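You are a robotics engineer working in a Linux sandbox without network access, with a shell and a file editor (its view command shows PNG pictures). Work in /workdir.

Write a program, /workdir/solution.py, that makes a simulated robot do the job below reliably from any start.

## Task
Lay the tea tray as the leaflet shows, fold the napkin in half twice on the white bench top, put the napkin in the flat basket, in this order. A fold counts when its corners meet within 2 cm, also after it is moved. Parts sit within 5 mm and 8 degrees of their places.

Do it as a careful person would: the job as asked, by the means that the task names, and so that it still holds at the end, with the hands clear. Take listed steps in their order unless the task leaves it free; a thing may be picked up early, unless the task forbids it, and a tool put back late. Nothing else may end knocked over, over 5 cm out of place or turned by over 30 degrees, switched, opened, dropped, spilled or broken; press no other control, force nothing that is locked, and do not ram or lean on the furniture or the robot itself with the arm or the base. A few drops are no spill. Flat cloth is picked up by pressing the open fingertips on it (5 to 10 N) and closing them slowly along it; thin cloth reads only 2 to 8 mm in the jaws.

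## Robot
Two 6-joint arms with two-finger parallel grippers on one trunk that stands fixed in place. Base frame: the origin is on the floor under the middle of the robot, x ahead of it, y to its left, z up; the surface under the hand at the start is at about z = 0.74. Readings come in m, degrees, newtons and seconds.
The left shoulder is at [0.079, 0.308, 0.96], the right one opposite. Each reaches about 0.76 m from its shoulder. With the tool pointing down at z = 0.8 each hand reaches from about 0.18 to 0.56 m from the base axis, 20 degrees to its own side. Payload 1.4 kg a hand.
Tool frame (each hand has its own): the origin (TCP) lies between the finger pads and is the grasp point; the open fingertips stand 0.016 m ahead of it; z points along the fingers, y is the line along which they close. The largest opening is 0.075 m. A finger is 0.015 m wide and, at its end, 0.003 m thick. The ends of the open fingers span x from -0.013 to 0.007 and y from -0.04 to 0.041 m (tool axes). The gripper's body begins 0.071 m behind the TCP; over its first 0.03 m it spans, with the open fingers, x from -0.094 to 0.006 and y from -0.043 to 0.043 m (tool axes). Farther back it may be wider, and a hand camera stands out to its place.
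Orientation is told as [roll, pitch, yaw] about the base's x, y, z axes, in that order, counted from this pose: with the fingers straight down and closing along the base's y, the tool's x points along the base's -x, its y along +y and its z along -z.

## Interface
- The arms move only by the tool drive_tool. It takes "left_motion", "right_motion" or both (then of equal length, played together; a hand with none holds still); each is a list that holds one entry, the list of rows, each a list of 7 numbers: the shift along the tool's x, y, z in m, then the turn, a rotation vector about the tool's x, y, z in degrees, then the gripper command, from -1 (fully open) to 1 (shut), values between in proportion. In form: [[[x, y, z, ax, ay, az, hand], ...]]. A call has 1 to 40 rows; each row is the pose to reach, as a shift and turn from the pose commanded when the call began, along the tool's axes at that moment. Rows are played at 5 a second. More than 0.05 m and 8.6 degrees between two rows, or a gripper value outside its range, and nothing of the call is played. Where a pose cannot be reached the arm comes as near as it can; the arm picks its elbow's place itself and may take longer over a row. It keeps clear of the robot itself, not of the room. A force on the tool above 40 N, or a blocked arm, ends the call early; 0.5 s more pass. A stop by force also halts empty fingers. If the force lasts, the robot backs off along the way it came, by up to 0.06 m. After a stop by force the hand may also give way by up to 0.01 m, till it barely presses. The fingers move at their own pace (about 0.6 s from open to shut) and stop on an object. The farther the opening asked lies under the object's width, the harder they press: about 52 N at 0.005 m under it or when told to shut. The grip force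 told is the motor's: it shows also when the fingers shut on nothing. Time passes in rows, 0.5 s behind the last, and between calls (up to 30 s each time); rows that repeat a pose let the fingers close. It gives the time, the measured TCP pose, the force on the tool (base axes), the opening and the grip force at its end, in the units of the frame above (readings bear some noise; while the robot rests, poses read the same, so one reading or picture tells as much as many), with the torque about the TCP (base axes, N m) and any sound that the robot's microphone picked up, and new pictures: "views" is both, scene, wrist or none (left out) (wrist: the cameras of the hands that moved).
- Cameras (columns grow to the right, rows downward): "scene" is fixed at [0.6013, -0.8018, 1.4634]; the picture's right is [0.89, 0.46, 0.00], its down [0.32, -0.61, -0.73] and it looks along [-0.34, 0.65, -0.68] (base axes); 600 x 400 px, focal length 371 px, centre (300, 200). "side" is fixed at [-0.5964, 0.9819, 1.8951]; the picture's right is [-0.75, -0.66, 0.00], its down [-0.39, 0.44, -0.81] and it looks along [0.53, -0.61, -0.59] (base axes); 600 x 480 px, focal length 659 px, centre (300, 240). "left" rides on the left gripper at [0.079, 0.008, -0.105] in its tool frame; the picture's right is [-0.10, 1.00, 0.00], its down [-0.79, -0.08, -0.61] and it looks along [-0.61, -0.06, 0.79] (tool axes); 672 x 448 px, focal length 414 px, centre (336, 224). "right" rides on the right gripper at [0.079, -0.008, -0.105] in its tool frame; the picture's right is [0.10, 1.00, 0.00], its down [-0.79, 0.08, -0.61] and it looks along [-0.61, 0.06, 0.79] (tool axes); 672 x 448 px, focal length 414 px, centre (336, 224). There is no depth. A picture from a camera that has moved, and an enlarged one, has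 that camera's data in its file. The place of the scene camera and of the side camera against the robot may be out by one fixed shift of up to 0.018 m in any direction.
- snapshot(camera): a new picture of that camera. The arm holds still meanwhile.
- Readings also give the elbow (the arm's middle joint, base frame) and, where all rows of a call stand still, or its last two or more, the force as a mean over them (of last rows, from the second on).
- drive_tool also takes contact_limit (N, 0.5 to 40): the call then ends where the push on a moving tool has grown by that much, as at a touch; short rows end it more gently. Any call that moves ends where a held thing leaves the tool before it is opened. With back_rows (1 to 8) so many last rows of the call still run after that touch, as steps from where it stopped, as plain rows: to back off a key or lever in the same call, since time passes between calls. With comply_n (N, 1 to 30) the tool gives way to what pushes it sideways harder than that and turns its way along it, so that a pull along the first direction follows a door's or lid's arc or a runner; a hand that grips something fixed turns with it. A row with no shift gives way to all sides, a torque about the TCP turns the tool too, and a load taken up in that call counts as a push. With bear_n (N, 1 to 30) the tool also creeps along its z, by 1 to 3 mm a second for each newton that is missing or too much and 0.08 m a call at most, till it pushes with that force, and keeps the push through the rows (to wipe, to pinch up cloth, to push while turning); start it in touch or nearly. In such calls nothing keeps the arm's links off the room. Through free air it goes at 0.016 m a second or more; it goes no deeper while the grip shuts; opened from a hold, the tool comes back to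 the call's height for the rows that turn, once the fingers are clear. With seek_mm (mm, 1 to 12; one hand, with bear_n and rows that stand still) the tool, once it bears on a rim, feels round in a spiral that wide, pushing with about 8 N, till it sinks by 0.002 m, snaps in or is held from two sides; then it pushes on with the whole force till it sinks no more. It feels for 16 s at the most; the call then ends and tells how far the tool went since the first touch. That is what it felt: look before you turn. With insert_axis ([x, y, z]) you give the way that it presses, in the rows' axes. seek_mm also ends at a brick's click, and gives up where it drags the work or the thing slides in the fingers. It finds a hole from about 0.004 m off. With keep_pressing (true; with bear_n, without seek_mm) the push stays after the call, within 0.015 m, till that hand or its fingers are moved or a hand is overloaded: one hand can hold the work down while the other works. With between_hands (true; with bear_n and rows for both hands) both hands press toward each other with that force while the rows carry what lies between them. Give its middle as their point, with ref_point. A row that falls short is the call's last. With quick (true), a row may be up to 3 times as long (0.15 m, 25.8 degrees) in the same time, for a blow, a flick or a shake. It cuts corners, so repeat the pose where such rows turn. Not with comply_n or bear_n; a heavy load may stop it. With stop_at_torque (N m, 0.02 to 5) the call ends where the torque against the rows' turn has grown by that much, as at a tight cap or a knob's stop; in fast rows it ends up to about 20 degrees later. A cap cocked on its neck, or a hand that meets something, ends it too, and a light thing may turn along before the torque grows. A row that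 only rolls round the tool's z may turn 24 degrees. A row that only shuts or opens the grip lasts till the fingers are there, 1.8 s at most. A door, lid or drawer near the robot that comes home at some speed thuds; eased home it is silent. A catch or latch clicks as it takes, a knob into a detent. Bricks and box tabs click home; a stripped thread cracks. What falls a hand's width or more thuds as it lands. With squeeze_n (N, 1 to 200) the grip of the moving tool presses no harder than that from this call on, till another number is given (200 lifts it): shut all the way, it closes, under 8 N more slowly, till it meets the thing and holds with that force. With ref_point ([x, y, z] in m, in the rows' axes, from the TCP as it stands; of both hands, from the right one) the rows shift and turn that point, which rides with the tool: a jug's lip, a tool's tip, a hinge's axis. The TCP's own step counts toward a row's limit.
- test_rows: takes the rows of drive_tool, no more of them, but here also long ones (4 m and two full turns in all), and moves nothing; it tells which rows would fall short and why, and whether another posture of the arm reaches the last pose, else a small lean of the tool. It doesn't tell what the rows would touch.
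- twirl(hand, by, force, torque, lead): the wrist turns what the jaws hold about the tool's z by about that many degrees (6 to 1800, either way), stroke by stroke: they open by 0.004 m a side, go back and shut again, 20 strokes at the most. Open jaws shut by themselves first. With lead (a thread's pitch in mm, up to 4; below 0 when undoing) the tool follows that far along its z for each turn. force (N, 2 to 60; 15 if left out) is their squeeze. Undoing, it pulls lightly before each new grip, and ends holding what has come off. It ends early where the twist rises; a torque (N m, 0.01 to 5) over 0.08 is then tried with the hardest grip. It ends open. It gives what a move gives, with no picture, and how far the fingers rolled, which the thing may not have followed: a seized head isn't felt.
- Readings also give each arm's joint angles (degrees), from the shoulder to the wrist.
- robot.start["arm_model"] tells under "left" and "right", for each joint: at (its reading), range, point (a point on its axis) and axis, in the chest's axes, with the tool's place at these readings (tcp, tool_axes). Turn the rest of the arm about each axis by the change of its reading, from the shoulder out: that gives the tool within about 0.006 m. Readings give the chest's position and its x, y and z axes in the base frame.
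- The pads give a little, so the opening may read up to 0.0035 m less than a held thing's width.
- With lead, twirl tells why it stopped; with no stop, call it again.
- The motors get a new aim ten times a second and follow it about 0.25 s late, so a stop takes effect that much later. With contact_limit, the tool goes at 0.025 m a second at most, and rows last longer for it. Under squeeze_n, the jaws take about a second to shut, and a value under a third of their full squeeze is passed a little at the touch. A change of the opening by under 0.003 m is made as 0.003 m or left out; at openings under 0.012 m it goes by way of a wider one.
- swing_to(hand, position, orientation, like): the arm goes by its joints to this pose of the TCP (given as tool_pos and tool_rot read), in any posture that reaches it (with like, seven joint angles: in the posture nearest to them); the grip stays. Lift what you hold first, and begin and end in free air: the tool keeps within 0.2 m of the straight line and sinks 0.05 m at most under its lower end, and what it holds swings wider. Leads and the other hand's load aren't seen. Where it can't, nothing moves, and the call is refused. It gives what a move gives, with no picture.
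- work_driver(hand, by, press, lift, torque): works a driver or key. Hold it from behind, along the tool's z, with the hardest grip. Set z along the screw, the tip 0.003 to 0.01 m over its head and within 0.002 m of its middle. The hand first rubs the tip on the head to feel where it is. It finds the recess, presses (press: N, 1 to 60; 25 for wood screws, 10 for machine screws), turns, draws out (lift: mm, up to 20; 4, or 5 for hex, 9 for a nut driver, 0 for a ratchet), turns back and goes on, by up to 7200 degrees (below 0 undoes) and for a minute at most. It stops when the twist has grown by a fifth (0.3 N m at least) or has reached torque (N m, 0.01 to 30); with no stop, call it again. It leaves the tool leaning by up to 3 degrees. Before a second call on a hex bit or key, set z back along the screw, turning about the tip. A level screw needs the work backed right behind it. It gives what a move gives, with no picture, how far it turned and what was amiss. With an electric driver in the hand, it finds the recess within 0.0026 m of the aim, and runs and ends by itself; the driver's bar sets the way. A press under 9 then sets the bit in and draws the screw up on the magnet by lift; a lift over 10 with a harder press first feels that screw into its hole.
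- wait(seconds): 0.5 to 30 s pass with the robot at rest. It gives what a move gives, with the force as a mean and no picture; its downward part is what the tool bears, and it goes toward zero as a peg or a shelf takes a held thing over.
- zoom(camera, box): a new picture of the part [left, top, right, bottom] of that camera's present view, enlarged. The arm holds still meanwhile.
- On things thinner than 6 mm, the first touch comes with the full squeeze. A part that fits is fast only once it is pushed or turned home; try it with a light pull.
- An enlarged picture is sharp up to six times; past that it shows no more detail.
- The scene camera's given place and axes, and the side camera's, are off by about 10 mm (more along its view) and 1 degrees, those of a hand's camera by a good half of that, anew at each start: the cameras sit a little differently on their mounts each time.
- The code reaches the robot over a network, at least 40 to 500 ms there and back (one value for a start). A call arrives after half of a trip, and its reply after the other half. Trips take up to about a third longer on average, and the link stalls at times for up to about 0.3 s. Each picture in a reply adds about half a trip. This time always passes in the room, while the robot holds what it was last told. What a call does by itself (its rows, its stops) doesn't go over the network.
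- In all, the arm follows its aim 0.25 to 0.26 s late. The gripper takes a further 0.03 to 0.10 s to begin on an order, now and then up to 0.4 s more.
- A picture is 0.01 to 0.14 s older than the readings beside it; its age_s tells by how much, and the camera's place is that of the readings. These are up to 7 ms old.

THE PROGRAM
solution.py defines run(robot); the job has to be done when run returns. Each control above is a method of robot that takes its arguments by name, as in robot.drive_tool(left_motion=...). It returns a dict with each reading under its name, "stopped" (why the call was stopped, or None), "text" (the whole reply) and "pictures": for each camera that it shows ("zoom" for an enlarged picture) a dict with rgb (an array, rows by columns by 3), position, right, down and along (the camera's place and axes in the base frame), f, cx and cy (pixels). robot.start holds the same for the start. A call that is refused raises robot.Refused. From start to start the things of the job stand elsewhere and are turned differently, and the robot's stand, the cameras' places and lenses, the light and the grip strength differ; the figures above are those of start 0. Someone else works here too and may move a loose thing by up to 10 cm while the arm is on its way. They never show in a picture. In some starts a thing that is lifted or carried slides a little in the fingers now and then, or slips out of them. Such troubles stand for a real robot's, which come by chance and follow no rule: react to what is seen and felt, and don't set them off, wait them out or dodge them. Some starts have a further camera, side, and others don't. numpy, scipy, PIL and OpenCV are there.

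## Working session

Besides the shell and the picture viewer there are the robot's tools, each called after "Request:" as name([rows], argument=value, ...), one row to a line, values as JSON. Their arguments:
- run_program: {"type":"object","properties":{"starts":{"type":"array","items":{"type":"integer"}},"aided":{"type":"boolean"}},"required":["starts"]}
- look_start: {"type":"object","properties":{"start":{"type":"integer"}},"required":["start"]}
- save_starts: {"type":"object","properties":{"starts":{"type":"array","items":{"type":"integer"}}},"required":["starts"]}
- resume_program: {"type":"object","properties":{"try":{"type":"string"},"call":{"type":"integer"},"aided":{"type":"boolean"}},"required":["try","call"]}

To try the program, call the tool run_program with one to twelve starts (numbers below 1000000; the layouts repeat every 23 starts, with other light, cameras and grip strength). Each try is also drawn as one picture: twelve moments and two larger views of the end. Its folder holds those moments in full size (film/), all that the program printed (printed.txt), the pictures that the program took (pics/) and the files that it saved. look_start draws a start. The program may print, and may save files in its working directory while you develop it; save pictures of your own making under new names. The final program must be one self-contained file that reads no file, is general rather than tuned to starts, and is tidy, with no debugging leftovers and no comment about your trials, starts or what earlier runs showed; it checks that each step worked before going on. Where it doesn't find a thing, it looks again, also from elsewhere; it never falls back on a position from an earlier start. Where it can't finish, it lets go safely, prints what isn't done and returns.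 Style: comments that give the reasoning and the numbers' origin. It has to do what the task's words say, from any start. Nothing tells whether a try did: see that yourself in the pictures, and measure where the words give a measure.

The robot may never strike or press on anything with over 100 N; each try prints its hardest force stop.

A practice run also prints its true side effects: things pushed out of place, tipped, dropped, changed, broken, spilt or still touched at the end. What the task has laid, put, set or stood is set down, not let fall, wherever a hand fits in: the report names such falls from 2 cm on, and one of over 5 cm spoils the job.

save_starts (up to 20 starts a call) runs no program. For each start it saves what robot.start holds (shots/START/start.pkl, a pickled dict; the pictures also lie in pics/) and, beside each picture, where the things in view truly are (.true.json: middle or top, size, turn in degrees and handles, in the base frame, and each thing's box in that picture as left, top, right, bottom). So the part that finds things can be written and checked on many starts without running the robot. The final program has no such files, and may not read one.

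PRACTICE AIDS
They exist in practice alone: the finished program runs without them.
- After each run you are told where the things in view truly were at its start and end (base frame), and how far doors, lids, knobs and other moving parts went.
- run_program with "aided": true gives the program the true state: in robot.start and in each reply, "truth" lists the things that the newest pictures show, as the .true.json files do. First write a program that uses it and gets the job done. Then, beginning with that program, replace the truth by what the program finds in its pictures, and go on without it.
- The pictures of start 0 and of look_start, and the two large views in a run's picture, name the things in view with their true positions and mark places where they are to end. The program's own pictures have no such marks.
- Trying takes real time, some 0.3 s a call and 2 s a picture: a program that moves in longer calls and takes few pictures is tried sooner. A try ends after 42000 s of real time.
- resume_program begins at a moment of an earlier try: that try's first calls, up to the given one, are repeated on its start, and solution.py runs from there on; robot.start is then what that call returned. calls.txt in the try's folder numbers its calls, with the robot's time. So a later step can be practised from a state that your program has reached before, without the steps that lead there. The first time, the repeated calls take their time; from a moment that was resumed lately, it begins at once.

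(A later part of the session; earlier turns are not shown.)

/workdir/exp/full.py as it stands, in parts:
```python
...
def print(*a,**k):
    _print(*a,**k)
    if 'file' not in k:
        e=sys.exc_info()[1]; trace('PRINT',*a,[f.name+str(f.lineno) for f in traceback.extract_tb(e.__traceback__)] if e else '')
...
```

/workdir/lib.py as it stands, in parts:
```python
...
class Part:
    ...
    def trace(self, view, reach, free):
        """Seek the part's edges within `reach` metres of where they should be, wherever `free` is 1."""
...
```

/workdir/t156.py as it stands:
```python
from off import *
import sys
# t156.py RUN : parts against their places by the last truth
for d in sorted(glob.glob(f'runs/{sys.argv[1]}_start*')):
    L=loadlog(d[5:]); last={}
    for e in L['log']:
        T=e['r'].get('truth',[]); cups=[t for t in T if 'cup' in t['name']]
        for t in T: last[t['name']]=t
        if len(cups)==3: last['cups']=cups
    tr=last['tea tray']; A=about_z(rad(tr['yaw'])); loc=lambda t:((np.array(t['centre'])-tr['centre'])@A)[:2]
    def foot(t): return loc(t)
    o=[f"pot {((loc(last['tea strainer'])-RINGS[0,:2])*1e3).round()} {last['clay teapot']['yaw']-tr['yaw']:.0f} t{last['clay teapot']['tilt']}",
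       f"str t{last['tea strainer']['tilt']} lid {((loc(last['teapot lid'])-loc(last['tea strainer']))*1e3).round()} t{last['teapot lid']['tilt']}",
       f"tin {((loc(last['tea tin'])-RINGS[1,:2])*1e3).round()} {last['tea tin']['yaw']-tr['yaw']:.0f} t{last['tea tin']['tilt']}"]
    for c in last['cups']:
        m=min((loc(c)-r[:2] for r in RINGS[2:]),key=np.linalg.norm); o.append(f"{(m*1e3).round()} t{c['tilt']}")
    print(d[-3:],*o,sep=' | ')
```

```bash
cd /workdir; cat > t160.py <<'E'
import glob,sys,re
for f in sorted(glob.glob('runs/*/trace.txt')):
    if f[5:8]<sys.argv[1]: continue
    T=[l.split() for l in open(f)]; out=[]
    for i,l in enumerate(T):
        if len(l)>7 and l[1]=='lower' and l[2][0]=='[':
            s=eval(l[7]); nx=[x for x in T[i:] if x[1]=='packet' or x[1]=='corners' and 'MAX' in x and x[-1]!='0']
            mx=nx[0][nx[0].index('MAX')+1] if nx else '?'
            out.append(f'{s[0]},{s[1]-138}>{mx}')
    if out: print(f[5:-10].replace('_start','/'),*out,end=' | ')
E
python3 t160.py 045; cat src/50_room.py | sed -n 1,220p
```

```text
045/210 0,2>10 | 045/211 -14,-8>29 | 045/230 5,11>29 | 045/232 -15,1>15 | 045/235 -14,-21>13 | 045/239 -10,-7>12 | 045/242 -7,-11>16 | 045/245 -8,-6>15 | 045/247 5,8>9 | 045/250 -13,-14>13 | 046/209 -16,-2>17 | 046/210 -5,-4>11 | 046/212 -17,-14>14 | 046/230 -8,1>11 | 046/232 -16,2>17 | 046/235 -10,-15>12 | 046/239 -14,-13>14 | 046/242 -12,-15>13 | 046/245 -20,-11>15 | 046/247 -5,2>12 | 046/250 -20,-21>16 | 047/211 -9,-11>33 | 047/236 -17,-18>15 | 047/239 15,-5>29 | 047/245 5,11>13 | 047/247 -2,-4>42 | 047/248 -19,-24>19 | 047/251 -10,-11>20 | 047/252 0,-3>18 | 047/254 -7,0>13 | 047/256 -12,-16>21 | 047/261 5,9>15 | 047/263 -17,1>45 | 048/209 10,-2>11 | 048/210 7,-4>11 | 048/212 10,-8>9 | 048/230 22,17>9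 | 048/232 5,-13>14 | 048/235 19,-2>10 | 048/239 25,12>13 | 048/242 11,-4>11 | 048/245 2,6>12 | 048/247 14,15>19 | 048/250 12,-2>16 | 049/209 1,6>13 | 049/210 22,0>13 | 049/211 20,3>10 | 049/212 16,-4>15 | 049/230 28,31>14 | 049/232 8,-5>15 | 049/235 11,-2>13 | 049/239 19,13>12 | 049/242 8,-17>14 | 049/245 11,16>11 | 049/247 16,9>11 | 049/250 -5,-10>11 | 050/209 -2,-16>13 | 050/210 12,26>? | 050/212 15,-5>9 | 050/230 36,5>10 | 050/232 5,-7>20 | 050/235 5,-19>15 | 050/239 1,0>13 | 050/242 5,-8>11 | 050/245 7,4>11 | 050/247 12,6>11 | 050/250 -1,1>12 | 051/299 13,-5>14 | 051/300 14,-6>12 | 051/301 6,1>18 | 051/304 3,11>11 | 051/310 1,-24>37 | 051/311 28,10>14 | 051/312 10,11>9 | 051/313 3,-15>15 | 051/315 5,-4>15 | 051/318 6,-7>13 | 051/319 37,-2>38 | # ---------------------------------------------------------------- keeping clear

def finger_balls():
    """Balls (x, y, z, radius) that fill one finger, in the tool frame with y from its inner face."""
    balls = []
    for z in (0.014, 0.008, 0.001, -0.008, -0.019, -0.032, -0.047, -0.062):
        radius = np.interp(z, [-0.07, -0.051, -0.013, 0.016], [0.026, 0.021, 0.007, 0.003]) / 2
        far = np.interp(z, [-0.065, -0.033, 0.001, 0.016], [-0.09, -0.048, -0.018, -0.0054])
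        count = int((0.006 - far) / max(2.5 * radius, 0.008)) + 1
        balls += [(x, radius, z, radius) for x in np.linspace(far + radius, 0.006 - radius, count)]
    return np.array(balls)


FINGER_BALLS = finger_balls()
OPEN_FINGERS = np.vstack([(FINGER_BALLS + [0, FULL_GAP / 2, 0, 0]) * [1, side, 1, 1] for side in (1, -1)])
# The gripper's body, the wrist behind it (0.044 off the TCP) and the camera's rod, with some room to spare.
HAND_BALLS = np.array([(x, y, -0.09, 0.022) for x in (-0.076, -0.044, -0.012) for y in (-0.028, 0, 0.028)]
                      + [(-0.044, 0, z, 0.04) for z in (-0.125, -0.16, -0.2)]
                      + [(x, 0, -0.116, 0.012) for x in (0.005, 0.025, 0.045, 0.065)])
# The slab that carries the shoulders, as the robot's own reach test bounds it.
SLAB_FRONT, SLAB_TOP, SLAB_HALF = 0.15, 0.85, 0.52
# From the camera toward the middle of what the fingers leave free of its picture (tool axes).
SIGHT_LINE = np.array([-0.454, 0.0, 0.891])
RISES = (0, 0.008, 0.016, 0.028, 0.042, 0.06, 0.085, 0.12, 0.16)


def arm_balls(arm, q, gap):
    """Balls that fill the arm from its elbow on: (centres, radii), the fingers' first."""
    place, axes, joints = arm.true_chain(q)
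    finger = FINGER_BALLS + [0, gap / 2, 0, 0]
    camera = np.r_[arm.mount - 0.009 * arm.mount_axes[:, 2], 0.017]
    hand = np.vstack([finger, finger * [1, -1, 1, 1], HAND_BALLS, camera])
    motor = joints[5] + 0.065 * unit(cross(cross(axes[:, 2], joints[4] - joints[5]), axes[:, 2])) + 0.03 * -axes[:, 2]
    links = np.vstack([motor, np.linspace(joints[3], joints[2], 6), np.linspace(joints[2], joints[1], 6)[1:4]])
    return np.vstack([place + hand[:, :3] @ axes.T, links]), np.r_[hand[:, 3], np.full(len(links), 0.045)]


def rim_points(landmark, half, top):
    """Points along the top of a landmark's rectangular rim."""
    t = np.linspace(-1, 1, 60)
    square = np.vstack([np.c_[t, 0 * t + side][:, ::way] for side in (-1, 1) for way in (-1, 1)])
    return np.c_[landmark.place[:2] + square * half @ landmark.axes[:2, :2].T, np.full(len(square), top)]


class Room:
    """What is known to stand on the bench, and the ways round it."""

    def __init__(self, body):
        self.body, self.parts = body, []
        self.tray = self.basket = None
        self.leaflet = Leaflet([0.63, 0.0, BENCH], 0.0, 1.0)
        self.unknown = 0.08        # up to this height anything may stand, till the parts are found
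        self.label_known = False   # whether the tin's turn has been read off an edge of its label
        self.cloth = None          # the napkin's outline as it was last seen
        self.napkin = None         # a frame in the middle of where the napkin should be now

    def others(self, part):
        return [other for other in self.parts if other is not part]

    def note_label(self, tin, view, others=()):
        self.label_known |= read_label(tin, view, others, guess=not self.label_known)

    def gauge(self, arm, near=(), alone=False, touching=False, margin=0.0):
        """A function that tells the least distance of the arm (posture, opening) from everything.

        The parts in `near` are being worked on and may come 8 mm closer; the others count as `margin` larger.
        `alone` leaves the other arm out, and `touching` lets the fingers come down on the bench.
        """
        others = [part for part in self.parts if part not in near and part is not arm.load]
        skins = [[part.at(part.kind.shape.skin) for part in parts] for parts in (near, others)]
        # A load may slide down in the fingers on its way, so it counts the rims as higher.
        rims = [rim_points(thing, half, top + 0.008 * bool(arm.load)) for thing, half, top
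                in ((self.tray, TRAY_HALF, TRAY_RIM), (self.basket, BASKET_HALF, BASKET_RIM)) if thing]
        trees = [(cKDTree(np.vstack(points)), allowance) for points, allowance in zip(skins + [rims], (0.008, -margin, 0.0)) if points]
        other = self.body.other(arm)
        other_centres, other_radii = arm_balls(other, other.goal, other.jaws)
        fingers, ground = 2 * len(FINGER_BALLS), BENCH + self.unknown
        load = arm.load and arm.held[0] + arm.load.kind.shape.skin[::3] @ arm.held[1].T

        def clearance(q, gap):
            centres, radii = arm_balls(arm, q, gap)
            distances = [] if alone else [(cdist(centres, other_centres) - radii[:, None] - other_radii).min() - 0.01]
            centres, radii = centres[:-3], radii[:-3]
            distances.append((centres[fingers:, 2] - radii[fingers:]).min() - ground)
            distances += [] if touching else [centres[:, 2].min() - ground + 0.012]
            if load is not None:
                place, axes = arm.pose(q)
                centres, radii = np.vstack([centres, place + load @ axes.T]), np.r_[radii, np.zeros(len(load))]
            for gaps in (from_trunk(centres), self.leaflet.distance(centres),
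                         *(tree.query(centres, distance_upper_bound=0.1)[0] + more for tree, more in trees)):
                distances.append((gaps - radii).min())
            # The robot refuses to bring the camera or the open fingers near its trunk, and goes by its readings in that.
            place, axes = arm.chain(q)[:2]
            guarded = np.vstack([OPEN_FINGERS, np.r_[MOUNTS[arm.side][0], 0.006]])
            return min(*distances, (from_trunk(place + guarded[:, :3] @ axes.T) - guarded[:, 3]).min() - 0.02)
        return clearance

    def route(self, arm, goal, gap, near=()):
        """Postures from where the arm is to `goal` that keep clear, or None.

        A part may slip from the fingers, so it stays upright and as low as it can: each 25 mm
        above its lower end counts as much as going the way once more.
        """
        clearance = self.gauge(arm, near)
        ends = [(arm.pose(q)[0], clearance(q, gap) - 0.002) for q in (arm.goal, goal)]

        def clear(q):
            # 15 mm all round, or what the two ends leave while the hand is near them.
            return q is not None and clearance(q, gap) > min(
                0.015, *(space + 0.1 * apart(arm.pose(q)[0], end) for end, space in ends))
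        best, least = None, np.inf
        for bow in (0, 0.04, -0.04, 0.08, -0.08, 0.13, -0.13, 0.2, -0.2):
            stations = sweep(arm, arm.goal, goal, bow)
            places = np.array([place for place, _, _ in stations])
            steps = np.linalg.norm(np.gradient(places, axis=0), axis=1) + 1e-3
            rises, cost = [], steps.sum()
            for step, (place, axes, seed) in zip(steps, stations):
                if cost < least:
                    rises.append(next((rise for rise in RISES if clear(drawn_in(arm, place + rise * UP, axes, seed))), np.inf))
                    cost += step * rises[-1] / (0.025 if arm.load else 0.2)
            if cost < least:
                track = over_rises(arm, stations, rises, goal)
                if track and all(map(clear, track)):
                    best, least = track, cost
        return best

    def follow(self, arm, track, step=0.04, gap=None, **options):
        """Move through postures in free air."""
        if not self.body.play({arm: paced(arm, track, step)}, None if gap is None else {arm: gap}, **options):
            self.body.renew_aim(arm)
            raise Trouble(f'the {arm.side} arm was stopped on its way')

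    def go(self, arm, goal, gap=FULL_GAP, near=()):
        """Take the empty hand to a posture; False if there is no clear way."""
        track = self.route(arm, goal, max(gap, arm.jaws), near)
        if track:
            self.follow(arm, track, gap=gap)
        return bool(track)

    def park(self, arm):
        """Take the hand up and out to its own side."""
        goal = arm.solve(np.array([0.22, 0.55 * arm.sign, 1.02]), hand_axes(0.9 * arm.sign, 0.3))
        if abs(goal - arm.goal).max() < 0.2 or self.go(arm, goal):
            return
        # From a tight place it may rise straight up with less room than a way needs.
        clearance, up = self.gauge(arm, touching=True), lifted(arm, arm.goal, 0.97)
        if min(clearance(q, arm.jaws) for q in up) > min(0.0, clearance(arm.goal, arm.jaws)) - 0.003:
            self.follow(arm, up, 0.02)
        if not self.go(arm, goal):
            raise Trouble(f'no way to take the {arm.side} arm aside')

    def peer(self, arm, spot, yaw, tilt, distance):
        """A picture of a spot, from as near to this direction (degrees) and distance as can be, or None."""
        clearance = self.gauge(arm)
        options = product((0, 15, -15, 35, -35), (0, 8, -8, 16, 26, 36), (1, 0.88, 1.12, 0.76, 1.3))
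        for swing, lean, share in sorted(options, key=lambda o: abs(o[0]) / 2 + abs(o[1]) + 60 * abs(o[2] - 1)):
            axes = hand_axes(rad(yaw + swing), rad(tilt + lean))
            goal = arm.solve(spot - axes @ (share * distance * SIGHT_LINE + arm.mount), axes)
            try:
                if goal is not None and arm.elbow(goal) > EASY_ELBOW and clearance(goal, FULL_GAP) > 0.02 and self.go(arm, goal):
                    return self.body.look(arm)
            except Trouble:
                break
        return None


def from_trunk(points):
    """Distance of points from the slab and the two shoulder posts on it."""
    x, y, z = points.T
    beyond = np.maximum(np.c_[x - SLAB_FRONT, abs(y) - SLAB_HALF, z - SLAB_TOP], 0)
    return np.minimum(np.linalg.norm(beyond, axis=1), np.maximum(np.hypot(x - 0.06, abs(y) - 0.3) - 0.06, z - 1.02))


def drawn_in(arm, place, axes, seed):
    """The posture for a pose; where reach runs out, the hand draws back toward the shoulder. None if that fails."""
    there = arm.pose(seed)
    if np.allclose(there[0], place, atol=1e-4) and np.allclose(there[1], axes, atol=1e-3):
        return seed
    back = -flat(arm.bearing(place)[0])
    postures = (arm.solve(place + by * back, axes, seed) for by in (0, 0.008, 0.02, 0.04, 0.07, 0.11))
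    return next((q for q in postures if q is not None and arm.elbow(q) > min(arm.elbow(seed), EASY_ELBOW) - 0.03), None)


def lifted(arm, q, z):
    """Postures that raise the TCP to a height, as far as it will go."""
    (place, axes), track = arm.pose(q), [q]
    for height in np.linspace(place[2], z, int((z - place[2]) / 0.015) + 2)[1:] if z > place[2] + 0.002 else ():
        higher = drawn_in(arm, at_height(place, height), axes, track[-1])
        track += [] if higher is None else [higher]
    return track


def sweep(arm, start, end, bow):
    """Stations (place, axes, posture near it) on the joints' way, bowed aside in a half ellipse that deep."""
    p, far = arm.pose(start)[0], arm.pose(end)[0]
    aside = flat(heading(far - p) + np.pi / 2)
    count = int(max((np.linalg.norm(far - p) + 2 * abs(bow)) / 0.02, abs(end - start).max() / 0.12)) + 3
    stations = []
    for angle in np.linspace(0, np.pi, count):
        q = start + (end - start) * (angle / np.pi + (1 - np.cos(angle)) / 2) / 2
        place, axes = arm.pose(q)
        if arm.load:
            place, axes = at_height(place, min(p[2], far[2])), arm.upright(axes)
        stations.append((place + bow * np.sin(angle) * aside, axes, q))
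    return stations


def over_rises(arm, stations, rises, goal):
    """A track, in steps of 0.06 rad at most, that passes each station and its neighbours that high up, or None."""
    index = np.arange(len(rises))
    heights = np.array([place[2] for place, _, _ in stations]) + rises
    heights[[0, -1]] = np.maximum(heights[[0, -1]], [arm.pose(q)[0][2] for q in (arm.goal, goal)])
    if arm.load or max(rises) > 0:
        heights = (heights - 0.025 * np.maximum(abs(index - index[:, None]) - 1, 0)).max(axis=1)
    corners = [drawn_in(arm, at_height(place, z), axes, seed) for (place, axes, seed), z in zip(stations, heights)]
    if any(q is None for q in corners):
        return None
    return filled(lifted(arm, arm.goal, heights[0]) + corners[1:-1] + lifted(arm, goal, heights[-1])[::-1], 0.06)
```

```bash
cd /workdir; for f in runs/051_start*; do echo "== $f"; sed -n '/FINAL/,/===== fold/p' $f/trace.txt | cut -c1-110 | head -14 | tr '\n' ';'; echo; done; python3 t156.py 051
```

```text
== runs/051_start299
348 FINAL;351 ring [-5.2,3.4,6.8] bare;351 CHECK teapot 0.64 [8.4,-5.5,-2.8] 0.0 0.2;351 HOP teapot left True 0.7 [0.345,0.265,0.748] [(-4, 0), (-4, 0)];353 look teapot 0.7 [-5.5,5.2,4.];355 look teapot 0.61 [0.8,-0.1,-0.6];360 grip teapot 0.0583 [1.,-0.6,1.4];362 load 0.62 [1.9,0.1,-0.5] [0.1,-4.1,0.8];364 load 0.62 [0.2,-0.8,7.5] [-0.3,-2.1,-1.2];364 ring [-3.,18.2,29.6] bare;368 load 0.57 [-0.8,-0.1,-0.2] [0.1,0.,0.1];368 ring unseen;369 PRINT Trying again: the place of the teapot is not where it was. ['bring1947', 'put_down1790'];371 load 0.56 [-0.6,-0.5,-0.3] [0.1,0.,0.1];
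== runs/051_start300
528 FINAL;531 ring [-2.3,0.9,5.2] bare;531 CHECK teapot 0.66 [1.9,-5.2,-2.2] 0.0 6.3;531 HOP teapot left True 0.7 [0.383,0.341,0.748] [(18, 0), (12, 0)];533 look teapot 0.66 [-1.1,2.4,3.9];535 look teapot 0.65 [-0.4,-0.,-0.8];540 grip teapot 0.058 [2.5,0.6,1.6];543 load 0.69 [1.6,-0.,-0.7] [1.,-2.4,0.6];545 load 0.69 [-0.4,-0.6,0.2] [-0.1,-0.,0.1];545 ring [3.6,-4.7,-27.5] bare;550 load 0.69 [2.2,-1.,2.6] [-0.2,-2.6,1.3];550 ring [-5.,6.9,17.] bare;554 PRINT Trying again: the place of the teapot is not where it was. ['bring1947', 'put_down1790'];556 load 0.72 [1.8,-0.1,-0.1] [0.4,-2.1,0.];
== runs/051_start301
414 FINAL;416 ring [1.,2.1,0.8] bare;416 CHECK teapot 0.62 [-0.4,-3.6,1.2] 0.0 0.7;418 ring [-0.3,-2.1,5.2] bare;418 CHECK tin 0.92 [-0.4,-0.4,-2.6] 0.0 0.1;420 ring [2.4,4.1,-0.4] bare;420 CHECK cup 0.8 [1.,-0.6,0.7] 0.0 0.0;422 ring [2.8,1.,-0.4] bare;422 CHECK cup 0.9 [-0.8,0.8,0.9] 0.0 0.0;422 ===== fold clock 801 real 2441;
== runs/051_start304
379 FINAL;382 ring [6.7,-2.6,-20.1] bare;382 CHECK teapot 0.38;382 PRINT Trying again: the teapot is not in its place. ['bring1933', 'sits_right1823'];396 LANDMARK unseen;398 look teapot 0.71 [0.4,0.8,2.5];400 ring [0.5,0.,-8.6] bare;400 CHECK teapot 0.62 [3.7,-1.1,6.5] 0.0 1.0;402 ring [-0.7,-1.8,3.1] bare;402 CHECK tin 0.92 [0.1,-1.6,-1.2] 0.0 4.8;404 ring [2.4,2.1,-0.2] ;404 CHECK cup 0.92 [-0.6,-0.1,0.8] 0.0 0.0;406 ring [1.5,-2.7,1.7] ;406 CHECK cup 0.9 [3.9,2.,-0.5] 0.0 0.0;
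== runs/051_start306
358 FINAL;361 ring [-1.4,3.4,6.6] bare;361 CHECK teapot 0.61 [-0.7,-3.1,-2.5] 0.0 1.2;363 ring [-2.7,0.2,9.3] ;363 CHECK tin 0.61 [0.1,0.4,-1.3] 0.0 4.7;365 ring [1.8,2.,-1.3] bare;365 CHECK cup 0.76 [2.2,0.3,1.] 0.0 0.0;367 ring [1.2,-0.4,0.4] bare;367 CHECK cup 0.75 [1.6,-1.1,0.1] 0.0 0.0;367 ===== fold clock 696 real 2212;
== runs/051_start310
424 FINAL;426 ring [1.5,1.4,-0.] bare;426 CHECK teapot 0.62 [-0.9,-0.3,1.7] 0.0 0.7;428 ring [0.8,2.8,0.8] ;436 CHECK tin 0.87 [1.7,-0.7,0.8] 0.0 0.1;438 ring [1.9,1.9,-2.8] bare;438 CHECK cup 0.91 [2.8,2.5,-1.4] 0.0 0.0;440 ring unseen;442 ring [-0.6,2.5,-0.1] bare;442 CHECK cup 0.94 [0.7,1.7,1.3] 0.0 0.0;442 ===== fold clock 875 real 2557;
== runs/051_start311
410 FINAL;412 ring [6.7,2.,-12.2] bare;412 CHECK teapot 0.46 [-0.6,-0.5,3.] 0.0 0.9;414 ring [0.3,-1.1,4.7] bare;414 CHECK tin 0.96 [1.3,-0.3,-1.5] 0.0 1.1;416 ring [2.8,1.6,0.2] bare;416 CHECK cup 0.88 [2.8,0.4,0.3] 0.0 0.0;418 ring [2.6,-2.,-0.1] bare;418 CHECK cup 0.82 [2.3,1.1,0.9] 0.0 0.0;418 ===== fold clock 698 real 2194;
== runs/051_start312
379 FINAL;381 ring [-1.,4.1,7.6] bare;381 CHECK teapot 0.66 [0.1,-2.6,-3.5] 0.0 0.3;383 ring [0.8,-3.3,3.8] bare;383 CHECK tin 0.96 [1.,-1.6,-1.4] 0.0 2.7;385 ring [6.7,14.4,-14.3] bare;385 CHECK cup 0.66 [-2.4,-5.9,1.3] 0.0 0.0;385 HOP cup left True 1.6 [0.226,0.41,0.748] [(44, 0), (44, 0)];387 look cup 0.7 [2.8,9.8,-2.1];391 look cup 0.86 [-0.3,-0.1,1.8];396 grip cup 0.0538 [2.8,1.8,1.4];398 load 0.97 [-0.4,0.1,0.] [0.7,0.2,0.];400 load 0.97 [-0.1,-1.3,0.] [0.,0.2,0.];400 ring [1.3,4.,3.1] ;
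== runs/051_start313
350 FINAL;353 ring [2.5,1.7,-5.] bare;353 CHECK teapot 0.66 [1.6,-0.7,5.5] 0.0 0.3;355 ring [-0.3,-2.2,3.8] ;355 CHECK tin 0.88 [1.8,0.3,-1.6] 0.0 4.6;357 ring [2.3,4.2,0.3] ;357 CHECK cup 0.86 [1.4,-1.2,0.7] 0.0 0.0;359 ring [2.6,-0.7,-0.3] bare;359 CHECK cup 0.86 [0.4,0.9,1.4] 0.0 0.0;359 ===== fold clock 605 real 1961;
== runs/051_start315
331 FINAL;334 ring [2.5,6.9,13.5] bare;334 CHECK teapot 0.51 [-1.8,-6.2,-0.7] 0.0 1.5;334 HOP teapot left True 0.7 [0.338,0.287,0.748] [(-5, 0), (-3, 0)];336 look teapot 0.67 [5.7,7.,2.4];340 look teapot 0.61 [-0.7,-1.7,-0.8];345 grip teapot 0.0586 [0.1,0.4,0.4];347 load 0.68 [1.5,0.6,0.2] [0.6,-1.3,0.2];349 load 0.66 [0.5,-0.,0.2] [0.1,-0.1,0.1];349 ring [1.9,1.6,0.] bare;353 load 0.68 [0.8,-0.2,-0.1] [-0.,0.1,0.1];353 ring [-2.9,11.4,17.1] bare;354 PRINT Trying again: the place of the teapot is not where it was. ['bring1947', 'put_down1790'];356 load 0.66 [0.4,-0.4,0.3] [-0.,-0.,-0.];
== runs/051_start318
396 FINAL;399 ring [-1.6,5.5,12.7] bare;399 CHECK teapot 0.58 [-1.6,-2.5,-1.8] 0.0 2.3;401 ring [-1.9,-1.3,8.9] ;401 CHECK tin 0.79 [-1.8,0.5,0.6] 0.0 3.1;403 ring [3.1,2.6,-0.9] bare;403 CHECK cup 0.87 [-0.5,1.4,1.7] 0.0 0.0;405 ring [2.7,-0.7,0.2] bare;405 CHECK cup 0.86 [1.9,0.6,1.2] 0.0 0.0;405 ===== fold clock 684 real 2152;
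== runs/051_start319
367 FINAL;370 ring [2.7,0.9,1.7] bare;370 CHECK teapot 0.64 [-1.2,-0.8,-0.3] 0.0 1.2;372 ring [-0.8,-2.1,3.9] bare;372 CHECK tin 0.97 [1.4,-1.7,-2.1] 0.0 0.5;374 ring [3.8,0.4,-1.4] bare;374 CHECK cup 0.85 [0.8,1.1,1.3] 0.0 0.0;376 ring [1.6,-2.3,-0.2] bare;376 CHECK cup 0.81 [0.9,-1.1,0.8] 0.0 0.0;376 ===== fold clock 714 real 2206;
299 | pot [1. 1.] 1 t0 | str t0 lid [-0.  1.] t0 | tin [2. 0.] -3 t0 | [ 2. -2.] t0 | [3. 1.] t0 | [ 2. -1.] t0
300 | pot [ 0. -1.] -1 t0 | str t0 lid [1. 1.] t0 | tin [-1. -0.] 2 t0 | [1. 1.] t0 | [-0.  1.] t0 | [-2.  1.] t0
301 | pot [ 3. -2.] 1 t0 | str t0 lid [ 1. -1.] t0 | tin [-0. -2.] 0 t0 | [ 1. -1.] t0 | [-0. -2.] t0 | [-1. -2.] t0
304 | pot [0. 2.] 0 t0 | str t0 lid [-1.  0.] t0 | tin [ 1. -1.] -3 t0 | [-0. -1.] t0 | [-1.  2.] t0 | [ 1. -2.] t0
306 | pot [-1. -4.] 2 t0 | str t0 lid [-1. -1.] t0 | tin [-0.  1.] -2 t0 | [ 0. -0.] t0 | [-1.  1.] t0 | [0. 1.] t0
310 | pot [ 0. -0.] 0 t0 | str t0 lid [0. 0.] t0 | tin [-0. -1.] 1 t0 | [ 1. -1.] t0 | [ 1. -0.] t0 | [1. 1.] t0
311 | pot [-1.  1.] -1 t0 | str t0 lid [0. 1.] t0 | tin [ 1. -0.] 1 t0 | [-1.  1.] t0 | [-2.  1.] t0 | [-0. -1.] t0
312 | pot [ 0. -3.] 0 t0 | str t0 lid [0. 1.] t0 | tin [2. 0.] -2 t0 | [ 2. -2.] t0 | [0. 1.] t0 | [-0. -1.] t0
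313 | pot [0. 3.] 1 t0 | str t0 lid [0. 0.] t0 | tin [-1.  1.] 0 t0 | [ 1. -2.] t0 | [-1. -2.] t0 | [ 1. -2.] t9
315 | pot [1. 5.] 1 t0 | str t0 lid [-1. -0.] t0 | tin [-1. -0.] -2 t0 | [-1. -0.] t0 | [ 0. -1.] t0 | [-1.  1.] t0
318 | pot [-3. -1.] -1 t0 | str t0 lid [-1.  0.] t0 | tin [1. 2.] 0 t0 | [-1. -1.] t0 | [-1.  1.] t0 | [-1. -1.] t0
319 | pot [-2.  0.] 0 t0 | str t0 lid [1. 1.] t0 | tin [-0.  1.] 1 t0 | [-2. -1.] t0 | [ 0. -0.] t0 | [ 1. -2.] t0
```

```bash
cd /workdir; cat src/45_parts.py src/60_survey.py
```

```text
def millimetres(values):
    return np.array(values, float) / 1000


# How a part is held: the height on its axis that comes between the pads, how far ahead
# of the TCP that lies, the part's width there, and the squeeze in newtons.
Grip = namedtuple('Grip', 'height ahead width squeeze')
# Tint: the windows of red over green and of green over blue, as shares of the brightest
# channel, in which the part's colours lie once the bench is made white.
Kind = namedtuple('Kind', 'name shape tints grip')
CLAY = [((0.26, 0.75), (0.04, 0.19))]

# Profiles (radius, height) in mm, measured on the parts' outlines in enlarged pictures.
TEAPOT = Kind('teapot', Shape(
    [Lathe(millimetres([(30.8, 0), (32.9, 6.5), (42.6, 19), (44.8, 25.2), (44.3, 42.6), (39, 50.7), (28.9, 59.3),
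                        (29.3, 66)])),
     rod((0.041, 0, 0.0366), (0.085, 0, 0.053), 0.0065, 0.0113),       # handle
     rod((0, 0.042, 0.0276), (0, 0.059, 0.040), 0.0088, 0.0067),       # spout
     rod((0, 0.059, 0.040), (0, 0.0706, 0.0622), 0.0067, 0.0048)],
    [(0.0265, 0.0657, False)]), CLAY, Grip(0.063, 0.0125, 0.058, 35))
STRAINER = Kind('strainer', Shape(
    [Lathe(millimetres([(21, 1.5), (23.2, 4), (23.2, 35), (29, 35), (29, 37)]))], [(0.0203, 0.0367, False)]),
    [((-0.09, 0.012), (-0.15, -0.024))], Grip(0.036, 0.008, 0.058, 15))
# All that shows of the strainer once it hangs in the teapot.
FLANGE = STRAINER._replace(shape=Shape([Lathe(millimetres([(29, 35), (29, 37)]))], STRAINER.shape.circles))
LID = Kind('lid', Shape(
    [Lathe(millimetres([(19.5, 0), (19.5, 5.3), (28.7, 5.5), (29, 8.7), (18, 12.3), (5.7, 14.6), (7.8, 24), (6, 26.4)]))]),
    CLAY, Grip(0.024, 0.009, 0.015, 20))
TIN = Kind('tin', Shape(
    [Lathe(millimetres([(21.8, 0), (21.8, 53), (22.5, 53), (22.5, 67.2), (20.7, 69)]))], [(0.0226, 0.0532, True)]),
    [((0.28, 0.6), (0.16, 0.32)), ((-0.35, -0.05), (-0.6, -0.16))], Grip(0.056, 0.004, 0.045, 20))
LABEL_HEADING, LABEL_HALF = rad(-90), rad(53)  # on the tin's wall, from 18 to 41 mm up
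CUP = Kind('cup', Shape(
    [Lathe(millimetres([(19.5, 0), (21.5, 7.9), (26.6, 18.6), (28.4, 54.5), (26.5, 56.5)]))], [(0.026, 0.0563, False)]),
    [((-0.3, -0.055), (0.02, 0.22))], Grip(0.047, 0.0, 0.055, 20))


def tint_of(view, kind):
    """Per pixel, 1 for this kind of part's colour and 0 for any other."""
    return within_tints(view.source, *kind.tints)


@lru_cache(maxsize=4)
def within_tints(view, *tints):
    colour = cv2.GaussianBlur(view.colour, (0, 0), 0.8)
    shares = -np.diff(colour, axis=2) / colour.max(axis=2, keepdims=True)
    return np.max([np.prod([ramp(np.minimum(shares[..., i] - low, high - shares[..., i]), -0.012, 0.012)
                            for i, (low, high) in enumerate(windows)], axis=0) for windows in tints], axis=0)


class Part:
    """A part at a pose: `place` is the middle of its foot."""

    def __init__(self, kind, place, axes=np.eye(3)):
        self.kind, self.place, self.axes = kind, np.array(place, float), axes
        self.score = 0.0

    @property
    def yaw(self):
        return heading(self.axes[:, 0])

    @property
    def middle(self):
        return self.at(self.kind.shape.height / 2 * UP)

    def at(self, points):
        return self.place + points @ self.axes.T

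    def become(self, other):
        self.place, self.axes, self.score = other.place, other.axes, other.score

    def overlaps(self, other):
        return apart(self.middle, other.middle) < 0.85 * (self.kind.shape.radius + other.kind.shape.radius)

    def changed(self, change, frame):
        """The part shifted along the axes of `frame`, and turned about them round its middle."""
        axes = turn(frame @ change[3:]) @ self.axes
        return Part(self.kind, self.middle + frame @ change[:3] - axes[:, 2] * self.kind.shape.height / 2, axes)

    def mask(self, view):
        mask = np.zeros(view.rgb.shape[:2], np.uint8)
        if (self.middle - view.place) @ view.axes[:, 2] > 0.04:
            self.kind.shape.paint(mask, lambda points: view.pixels(self.at(points)))
        return mask

    def trace(self, view, reach, free):
        """Seek the part's edges within `reach` metres of where they should be, wherever `free` is 1."""
        points, pixels, normals, outline = self.kind.shape.edges(view, self.place, self.axes)
        scale = view.f / np.linalg.norm(self.middle - view.place)
        steps, places = across(pixels, normals, max(reach * scale, 1.5) + 1.5)
        sideways = normals[:, None, ::-1] * [1, -1]
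        colour = sum(sample(view.colour, places + k * sideways) for k in (-1, 0, 1)) / 3
        contrast = (np.linalg.norm(colour[:, 3:] - colour[:, :-3], axis=2)
                    / (0.3 + (colour[:, 3:] + colour[:, :-3]).mean(axis=2)))
        if self.kind.name == 'strainer':
            # Its steel is as bright as the bench, and dotted with holes below the flange, but a little bluer.
            blue = cv2.GaussianBlur(colour @ np.float32([-0.5, -0.5, 1]), (9, 1), 1.5)
            contrast = (0.1 * np.log1p(np.maximum(blue[:, :-3] - blue[:, 3:], 0) / 0.01)
                        + 0.5 * contrast * (points[:, 2:] > 0.0345))
        # A shadow's edge is as sharp as the part's, but the part's colour does not end there.
        inner, outer = (sample(tint_of(view, self.kind), places + k * normals[:, None])[:, 2:-1] for k in (-3, 2.5))
        weight = np.where(outline[:, None], 0.15 + np.clip(inner - outer, 0, 1), 0.6)
        offsets = steps[:-3] + 0.75
        at, strength = peak_of(contrast * weight * np.exp(-0.5 * (offsets / offsets[-1]) ** 2))
        seen = (view.inside(places) & (sample(free, places) > 0.99)).all(axis=1)
        return points, pixels + normals * (offsets[0] + 0.5 * at)[:, None], normals, seen, strength > 0.025, scale

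    def unhidden(self, view, others):
        """1 where the picture may show this part: not behind another, nor beside one of the same colour."""
        free = view.clear.copy()
        for other in others:
            nearer = np.linalg.norm(other.middle - view.place) < np.linalg.norm(self.middle - view.place)
            if nearer or self.kind is LID and other.kind is TEAPOT and apart(self.place, other.place) > 0.01:
                free[cv2.dilate(other.mask(view), np.ones((3, 3))) > 0] = 0
        return free

    def fitted(self, view, leeway, others=(), reach=0.010, frame=np.eye(3)):
        """The pose near this one that fits the picture best; its score (0 to 1) tells how well.

        `leeway` gives how far off its three shifts and three turns in `frame` may be; `others` may hide it.
        """
        free = self.unhidden(view, others)
        change, part = np.zeros(6), self
        for share in (1, 0.6, 0.35, 0.2, 0.15):
            points, found, normals, seen, sharp, scale = part.trace(view, share * reach, free)
            if (seen & sharp).sum() < 15:
                return Part(self.kind, self.place, self.axes)
            blur = 0.5 + 0.2 * share * reach * scale

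            def misses(x):
                return ((view.pixels(self.changed(x, frame).at(points)) - found) * normals).sum(axis=1)[seen & sharp]
            change = least_squares(lambda x: np.r_[misses(x) / blur, 1.5 * x / leeway], change, x_scale=leeway,
                                   loss=partial(lenient, count=(seen & sharp).sum()), ftol=1e-3).x
            part = self.changed(change, frame)
        inside = (part.mask(view) > 0) & (free > 0)
        fill = tint_of(view, self.kind)[inside].mean() if inside.any() else 0.0
        near = 0.7 + (0.001 if self.kind.name == 'strainer' else 0.0005) * scale
        hits = (abs(misses(change)) < near).sum() / max(seen.sum(), 0.5 * len(seen))
        part.score = float(hits * min(1.0, fill / 0.55))
        return part


def lenient(squares, count):
    """Cauchy's loss for the first `count` misfits, so that stray edges do not count; plain squares for the rest."""
    edge = np.arange(len(squares)) < count
    slope = np.where(edge, 1 / (1 + squares), 1.0)
    return np.array([np.where(edge, np.log1p(squares), squares), slope, -(edge * slope) ** 2])


def standing(kind, shift=0.01, height=0.002):
    """The leeway of an upright part on a known level."""
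    return np.array([shift, shift, height, 1e-3, 1e-3, 0.2 if kind is TEAPOT else 1e-3])


def handle_heading(view, place):
    """The teapot's yaw at which its handle and spout cover the most clay colour."""
    tint, body = tint_of(view, TEAPOT), np.zeros(view.rgb.shape[:2], np.uint8)
    Shape(TEAPOT.shape.solids[:1]).paint(body, lambda points: view.pixels(place + points))
    worth = (tint - 0.4) * view.clear * (cv2.dilate(body, np.ones((5, 5))) == 0)
    return max(rad(np.arange(0, 360, 8)), key=lambda yaw: worth[Part(TEAPOT, place, about_z(yaw)).mask(view) > 0].sum())


def read_label(tin, view, others, guess):
    """Turn the tin about its axis to where an edge of its label is seen, and give True.

    With no edge in view it gives False, and if it may `guess`, turns the tin to suit what it does see.
    """
    angles = rad(np.arange(360))
    outward = np.c_[np.cos(angles), np.sin(angles), 0 * angles]
    heights = millimetres([10, 12, 14, 21, 24, 27, 30, 33, 36, 38, 45, 47, 49])
    pixels = view.pixels(tin.at(0.0218 * outward[:, None] + heights[:, None] * UP))
    seen = (view.inside(pixels) & (sample(tin.unhidden(view, others), pixels) > 0.99)).all(axis=1)
    seen &= outward @ tin.axes.T @ unit((view.place - tin.middle) * [1, 1, 0]) > 0.45
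    # The paint mirrors the room, so paper is told by having more red than the paint above and below it.
    red = sample(view.colour[..., 0], pixels) + 0.03
    paint = (np.median(red[:, :3], axis=1) + np.median(red[:, -3:], axis=1)) / 2
    paper = ramp(np.percentile(red[:, 3:-3], 70, axis=1) / paint, 1.25, 1.5)
    label = abs(wrapped(angles - LABEL_HEADING - angles[:, None])) < LABEL_HALF
    misfit = abs(label - paper)[:, seen].sum(axis=1)
    fitting = angles[misfit < misfit.min() + 2]
    exact = len(fitting) < 9 and misfit.min() < 8 and min(paper[seen].sum(), (1 - paper[seen]).sum()) > 12
    if exact or guess and misfit[0] > misfit.min() + 15:
        tin.axes = tin.axes @ about_z(np.angle(np.exp(1j * fitting).sum()))
    return exact


def search_parts(kind, view, low, high, level=BENCH, others=()):
    """Upright parts of a kind that stand on a level between two corners, best first.

    A part stands where its colour is seen through every one of its cross-sections.
    """
    grid, profile = grid_over(low, high, SEARCH_STEP), kind.shape.solids[0].corners[1:-1]
    heights = kind.shape.height * np.array([0.28, 0.33] if kind is LID else [0.2, 0.55, 0.95])
    cover = 0
    for height in heights:
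        radius = np.interp(height, profile[:, 1], profile[:, 0])
        disc = np.linalg.norm(grid_over([-0.048] * 2, [0.049] * 2, SEARCH_STEP), axis=-1) < radius
        cover = cover + cv2.filter2D(view.from_above(tint_of(view, kind), grid, level + height), -1,
                                     (disc / disc.sum() / len(heights)).astype(np.float32), borderType=0)
    found = []
    for _ in range(5):
        at = np.unravel_index(cover.argmax(), cover.shape)
        if cover[at] < 0.3:
            break
        cover[np.linalg.norm(grid - grid[at], axis=-1) < 1.5 * kind.shape.radius] = 0
        part = Part(kind, at_height(grid[at], level))
        if not any(part.overlaps(other) for other in others):
            part.axes = about_z(handle_heading(view, part.place) if kind is TEAPOT else 0)
            found.append(part.fitted(view, standing(kind), others))
    return sorted(found, key=lambda part: -part.score)


def agreed_parts(kind, views, low, high, level, others):
    """Parts of a kind that several views show at one place, best first; the score is the mean of the best two."""
    seen = [part for view in views for part in search_parts(kind, view, low, high, level, others) if part.score > 0.3]
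    found = []
    while seen:
        groups = [sorted((other for other in seen if apart(other.place, part.place) < 0.012),
                         key=lambda other: -other.score) for part in seen]
        group = max(groups, key=lambda group: sum(part.score for part in group[:2]))
        best = Part(kind, at_height(np.median([part.place for part in group[:3]], axis=0), level), group[0].axes)
        best.score = sum(part.score for part in group[:2]) / 2
        found.append(best)
        seen = [part for part in seen if not part.overlaps(best)]
    return found


# ---------------------------------------------------------------- the survey

WORK_AREA = (0.19, -0.80), (0.86, 0.74)
# Looks over the left half of the bench, mirrored for the right: spot (x, y), yaw, tilt, distance.
# The first four cover it; the others see it from elsewhere.
OVERVIEW = [(0.32, 0.33, 0, 0, 0.38), (0.52, 0.50, 10, 12, 0.40), (0.54, 0.16, -10, 12, 0.40), (0.66, 0.34, 0, 22, 0.42),
            (0.36, 0.14, -40, 5, 0.38), (0.36, 0.54, 40, 5, 0.38), (0.58, 0.26, -45, 18, 0.40),
            (0.58, 0.46, 45, 18, 0.40), (0.62, 0.02, -20, 25, 0.40), (0.66, 0.62, 25, 25, 0.42)]
# Looks at a landmark (yaw, tilt, distance) that turn the wrist's three joints enough to tell their errors apart.
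ROUND_LOOKS = [(0, 0, 0.34), (70, 0, 0.33), (-70, 0, 0.33), (40, 12, 0.35), (-40, 12, 0.35), (100, 10, 0.33),
               (-100, 10, 0.33)]
SIDE_LOOKS = [(45, 15, 0.42), (80, 20, 0.45), (110, 20, 0.45)]


def overview(room, arm, looks):
    views = (room.peer(arm, np.array([x, arm.sign * y, BENCH]), arm.sign * yaw, tilt, distance)
             for x, y, yaw, tilt, distance in looks)
    return [view for view in views if view]


def looks_everywhere(room, looks):
    views = []
    for arm in room.body.arms:
        room.park(room.body.other(arm))
        views += overview(room, arm, looks)
    return views


def looks_at(room, spot, swings, tilt, distance, arm=None):
    """Pictures of a spot by this hand or the nearer one, from these directions off its straight way there, as asked for."""
    arm = arm or min(room.body.arms, key=lambda arm: arm.bearing(spot)[1])
    room.park(room.body.other(arm))
    ahead = np.degrees(arm.bearing(spot)[0])
    yield from filter(None, (room.peer(arm, spot, ahead + swing, tilt, distance) for swing in swings))


def sightings_of(landmark, views, turned=15, least=0.45):
    """What these views tell of a landmark that is known only roughly, if they show enough of it."""
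    found = []
    for view in views:
        score, seen = landmark.search(view, np.degrees(landmark.yaw) + np.arange(-turned, turned + 1, 5))
        try:
            if score > least:
                found.append(seen.sight(view)._replace(landmark=landmark))
        except Trouble:
            pass
    return found


def note_move(room, landmark, place, yaw):
    """Note a new pose of the basket, or of the tray with what stands on it."""
    before, riders = copy(landmark), [part for part in room.parts if not off_tray(room, part.place)]
    landmark.__init__(*place[:2], yaw)
    for part in riders if landmark is room.tray else ():
        part.place = landmark.place + landmark.axes @ before.local(part.place)
        part.axes = landmark.axes @ before.axes.T @ part.axes


def was_moved(room, landmark):
    """Look whether someone has moved the tray or the basket; if so, note where it is now."""
    # The napkin may cover two thirds of the basket.
    least = 0.45 if landmark is room.tray else 0.25
    for view in looks_at(room, landmark.place, (0, 45, -45, 90, -90), 0, 0.36):
        for sighting in sightings_of(landmark, [view.without(room.parts)], 40, least):
            axes = view.axes @ sighting.seen.axes.T
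            place, yaw = view.place - axes @ sighting.seen.place, heading(axes[:, 0])
            trace('LANDMARK', type(landmark).__name__, ((place - landmark.place) * 1e3).round(1), round(np.degrees(wrapped(yaw - landmark.yaw)), 1))
            if apart(place, landmark.place) < 0.008 and abs(wrapped(yaw - landmark.yaw)) < rad(3):
                return False
            note_move(room, landmark, place, yaw)
            return True
    trace('LANDMARK unseen')
    return False


def fit_agreeing(arm, sightings, landmark, worst):
    """Calibrate an arm, leaving out sightings that misfit by over 3 times their expected error.

    One that misfits by over `worst` shows that a landmark has been moved.
    """
    while len(sightings) >= 3:
        # Across the bench the arm is stretched, and gives half as much again.
        misfits = fit_arm(arm, sightings, [landmark]) / [1 if one.landmark is landmark else 1.5 for one in sightings]
        misfits[[arm.elbow(one.view.q) < LEAST_ELBOW for one in sightings]] = 3
        trace('calibrate', arm.side, misfits.round(1))
        if misfits.max() < 3:
            return
        if misfits.max() > worst:
            break
        del sightings[misfits.argmax()]
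    raise Trouble(f'the {arm.side} arm could not be calibrated')


def calibrate(room, arm, kind, worst):
    """Find the landmark on an arm's side of the bench and calibrate the arm by it; gives it and the views taken."""
    room.park(room.body.other(arm))
    views = []
    for looks in (OVERVIEW[:4], OVERVIEW[4:]):
        views += overview(room, arm, looks)
        score, landmark = max((kind.search(view) for view in views), key=lambda match: match[0])
        if score > 0.62:
            break
    if score < 0.5:
        raise Trouble(f'the {kind.__name__.lower()} is not to be seen')
    close = [view for view in (room.peer(arm, landmark.place, *look) for look in ROUND_LOOKS) if view]
    views += close
    find_mount(arm, views)
    for view in views:
        view.recalibrate()
    sightings = sightings_of(landmark, close)
    fit_agreeing(arm, sightings, landmark, worst)
    if room.tray:
        # The tray ties the second arm into the first one's frame.
        across_bench = [view for view in (room.peer(arm, room.tray.place, *look) for look in SIDE_LOOKS) if view]
        fit_agreeing(arm, sightings + sightings_of(room.tray, across_bench), landmark, worst)
        views += across_bench
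    for view in views:
        view.recalibrate()
    # Where the arm turns out to have been at full stretch, its camera was not where the readings put it.
    return landmark, [view for view in views if arm.elbow(view.q) > LEAST_ELBOW]


def find_parts(room, views):
    """Find the seven parts, looking again from elsewhere if one is not seen twice over."""
    for looks in (OVERVIEW[4:], OVERVIEW[:4], ()):
        # The teapot comes first, as bits of it look like its lid.
        parts = []
        for kind, count in ((TEAPOT, 1), (TIN, 1), (CUP, 3), (LID, 1), (STRAINER, 1)):
            parts += agreed_parts(kind, views, *WORK_AREA, BENCH, parts)[:count]
        if len(parts) == 7 and min(part.score for part in parts) > 0.55:
            break
        views = views + looks_everywhere(room, looks)
    if len(parts) < 7:
        raise Trouble('not all parts of the tea set are to be seen')
    room.parts, room.unknown = parts, 0.0
    tin = parts[1]
    for view in views:
        seek_label(room, tin, view)


def seek_label(room, tin, view):
    """Unless the tin's turn is known, learn what this view tells of it."""
    if view and not room.label_known and view.inside(view.pixels(tin.middle)):
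        seen = tin.fitted(view, standing(TIN), room.others(tin))
        if seen.score > 0.7:
            room.note_label(seen, view, room.others(tin))
            tin.axes = seen.axes


def calibrate_both(room):
    """Calibrate both arms in one frame; gives the views taken."""
    for worst in (8, 8, np.inf):
        try:
            room.tray = room.basket = None
            room.tray, left_views = calibrate(room, room.body.left, Tray, worst)
            room.basket, right_views = calibrate(room, room.body.right, Basket, worst)
            if was_moved(room, room.tray):
                raise Trouble('the tray, which ties the arms together, was moved meanwhile')
            return left_views + right_views
        except Trouble as trouble:
            print(f'Trying again: {trouble}.')
    raise Trouble('the arms could not be calibrated')


def survey(room):
    """Calibrate the arms and find everything on the bench."""
    for arm in room.body.arms:
        room.body.renew_aim(arm)
    views = calibrate_both(room)
    room.leaflet = Leaflet.search(views)
    find_parts(room, views)
    with suppress(Trouble):
        room.napkin = Sheet(Cloth(room, views[:4] + [view for view in views if view.arm is room.body.right][:4], BENCH).middle, 0.0)
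```

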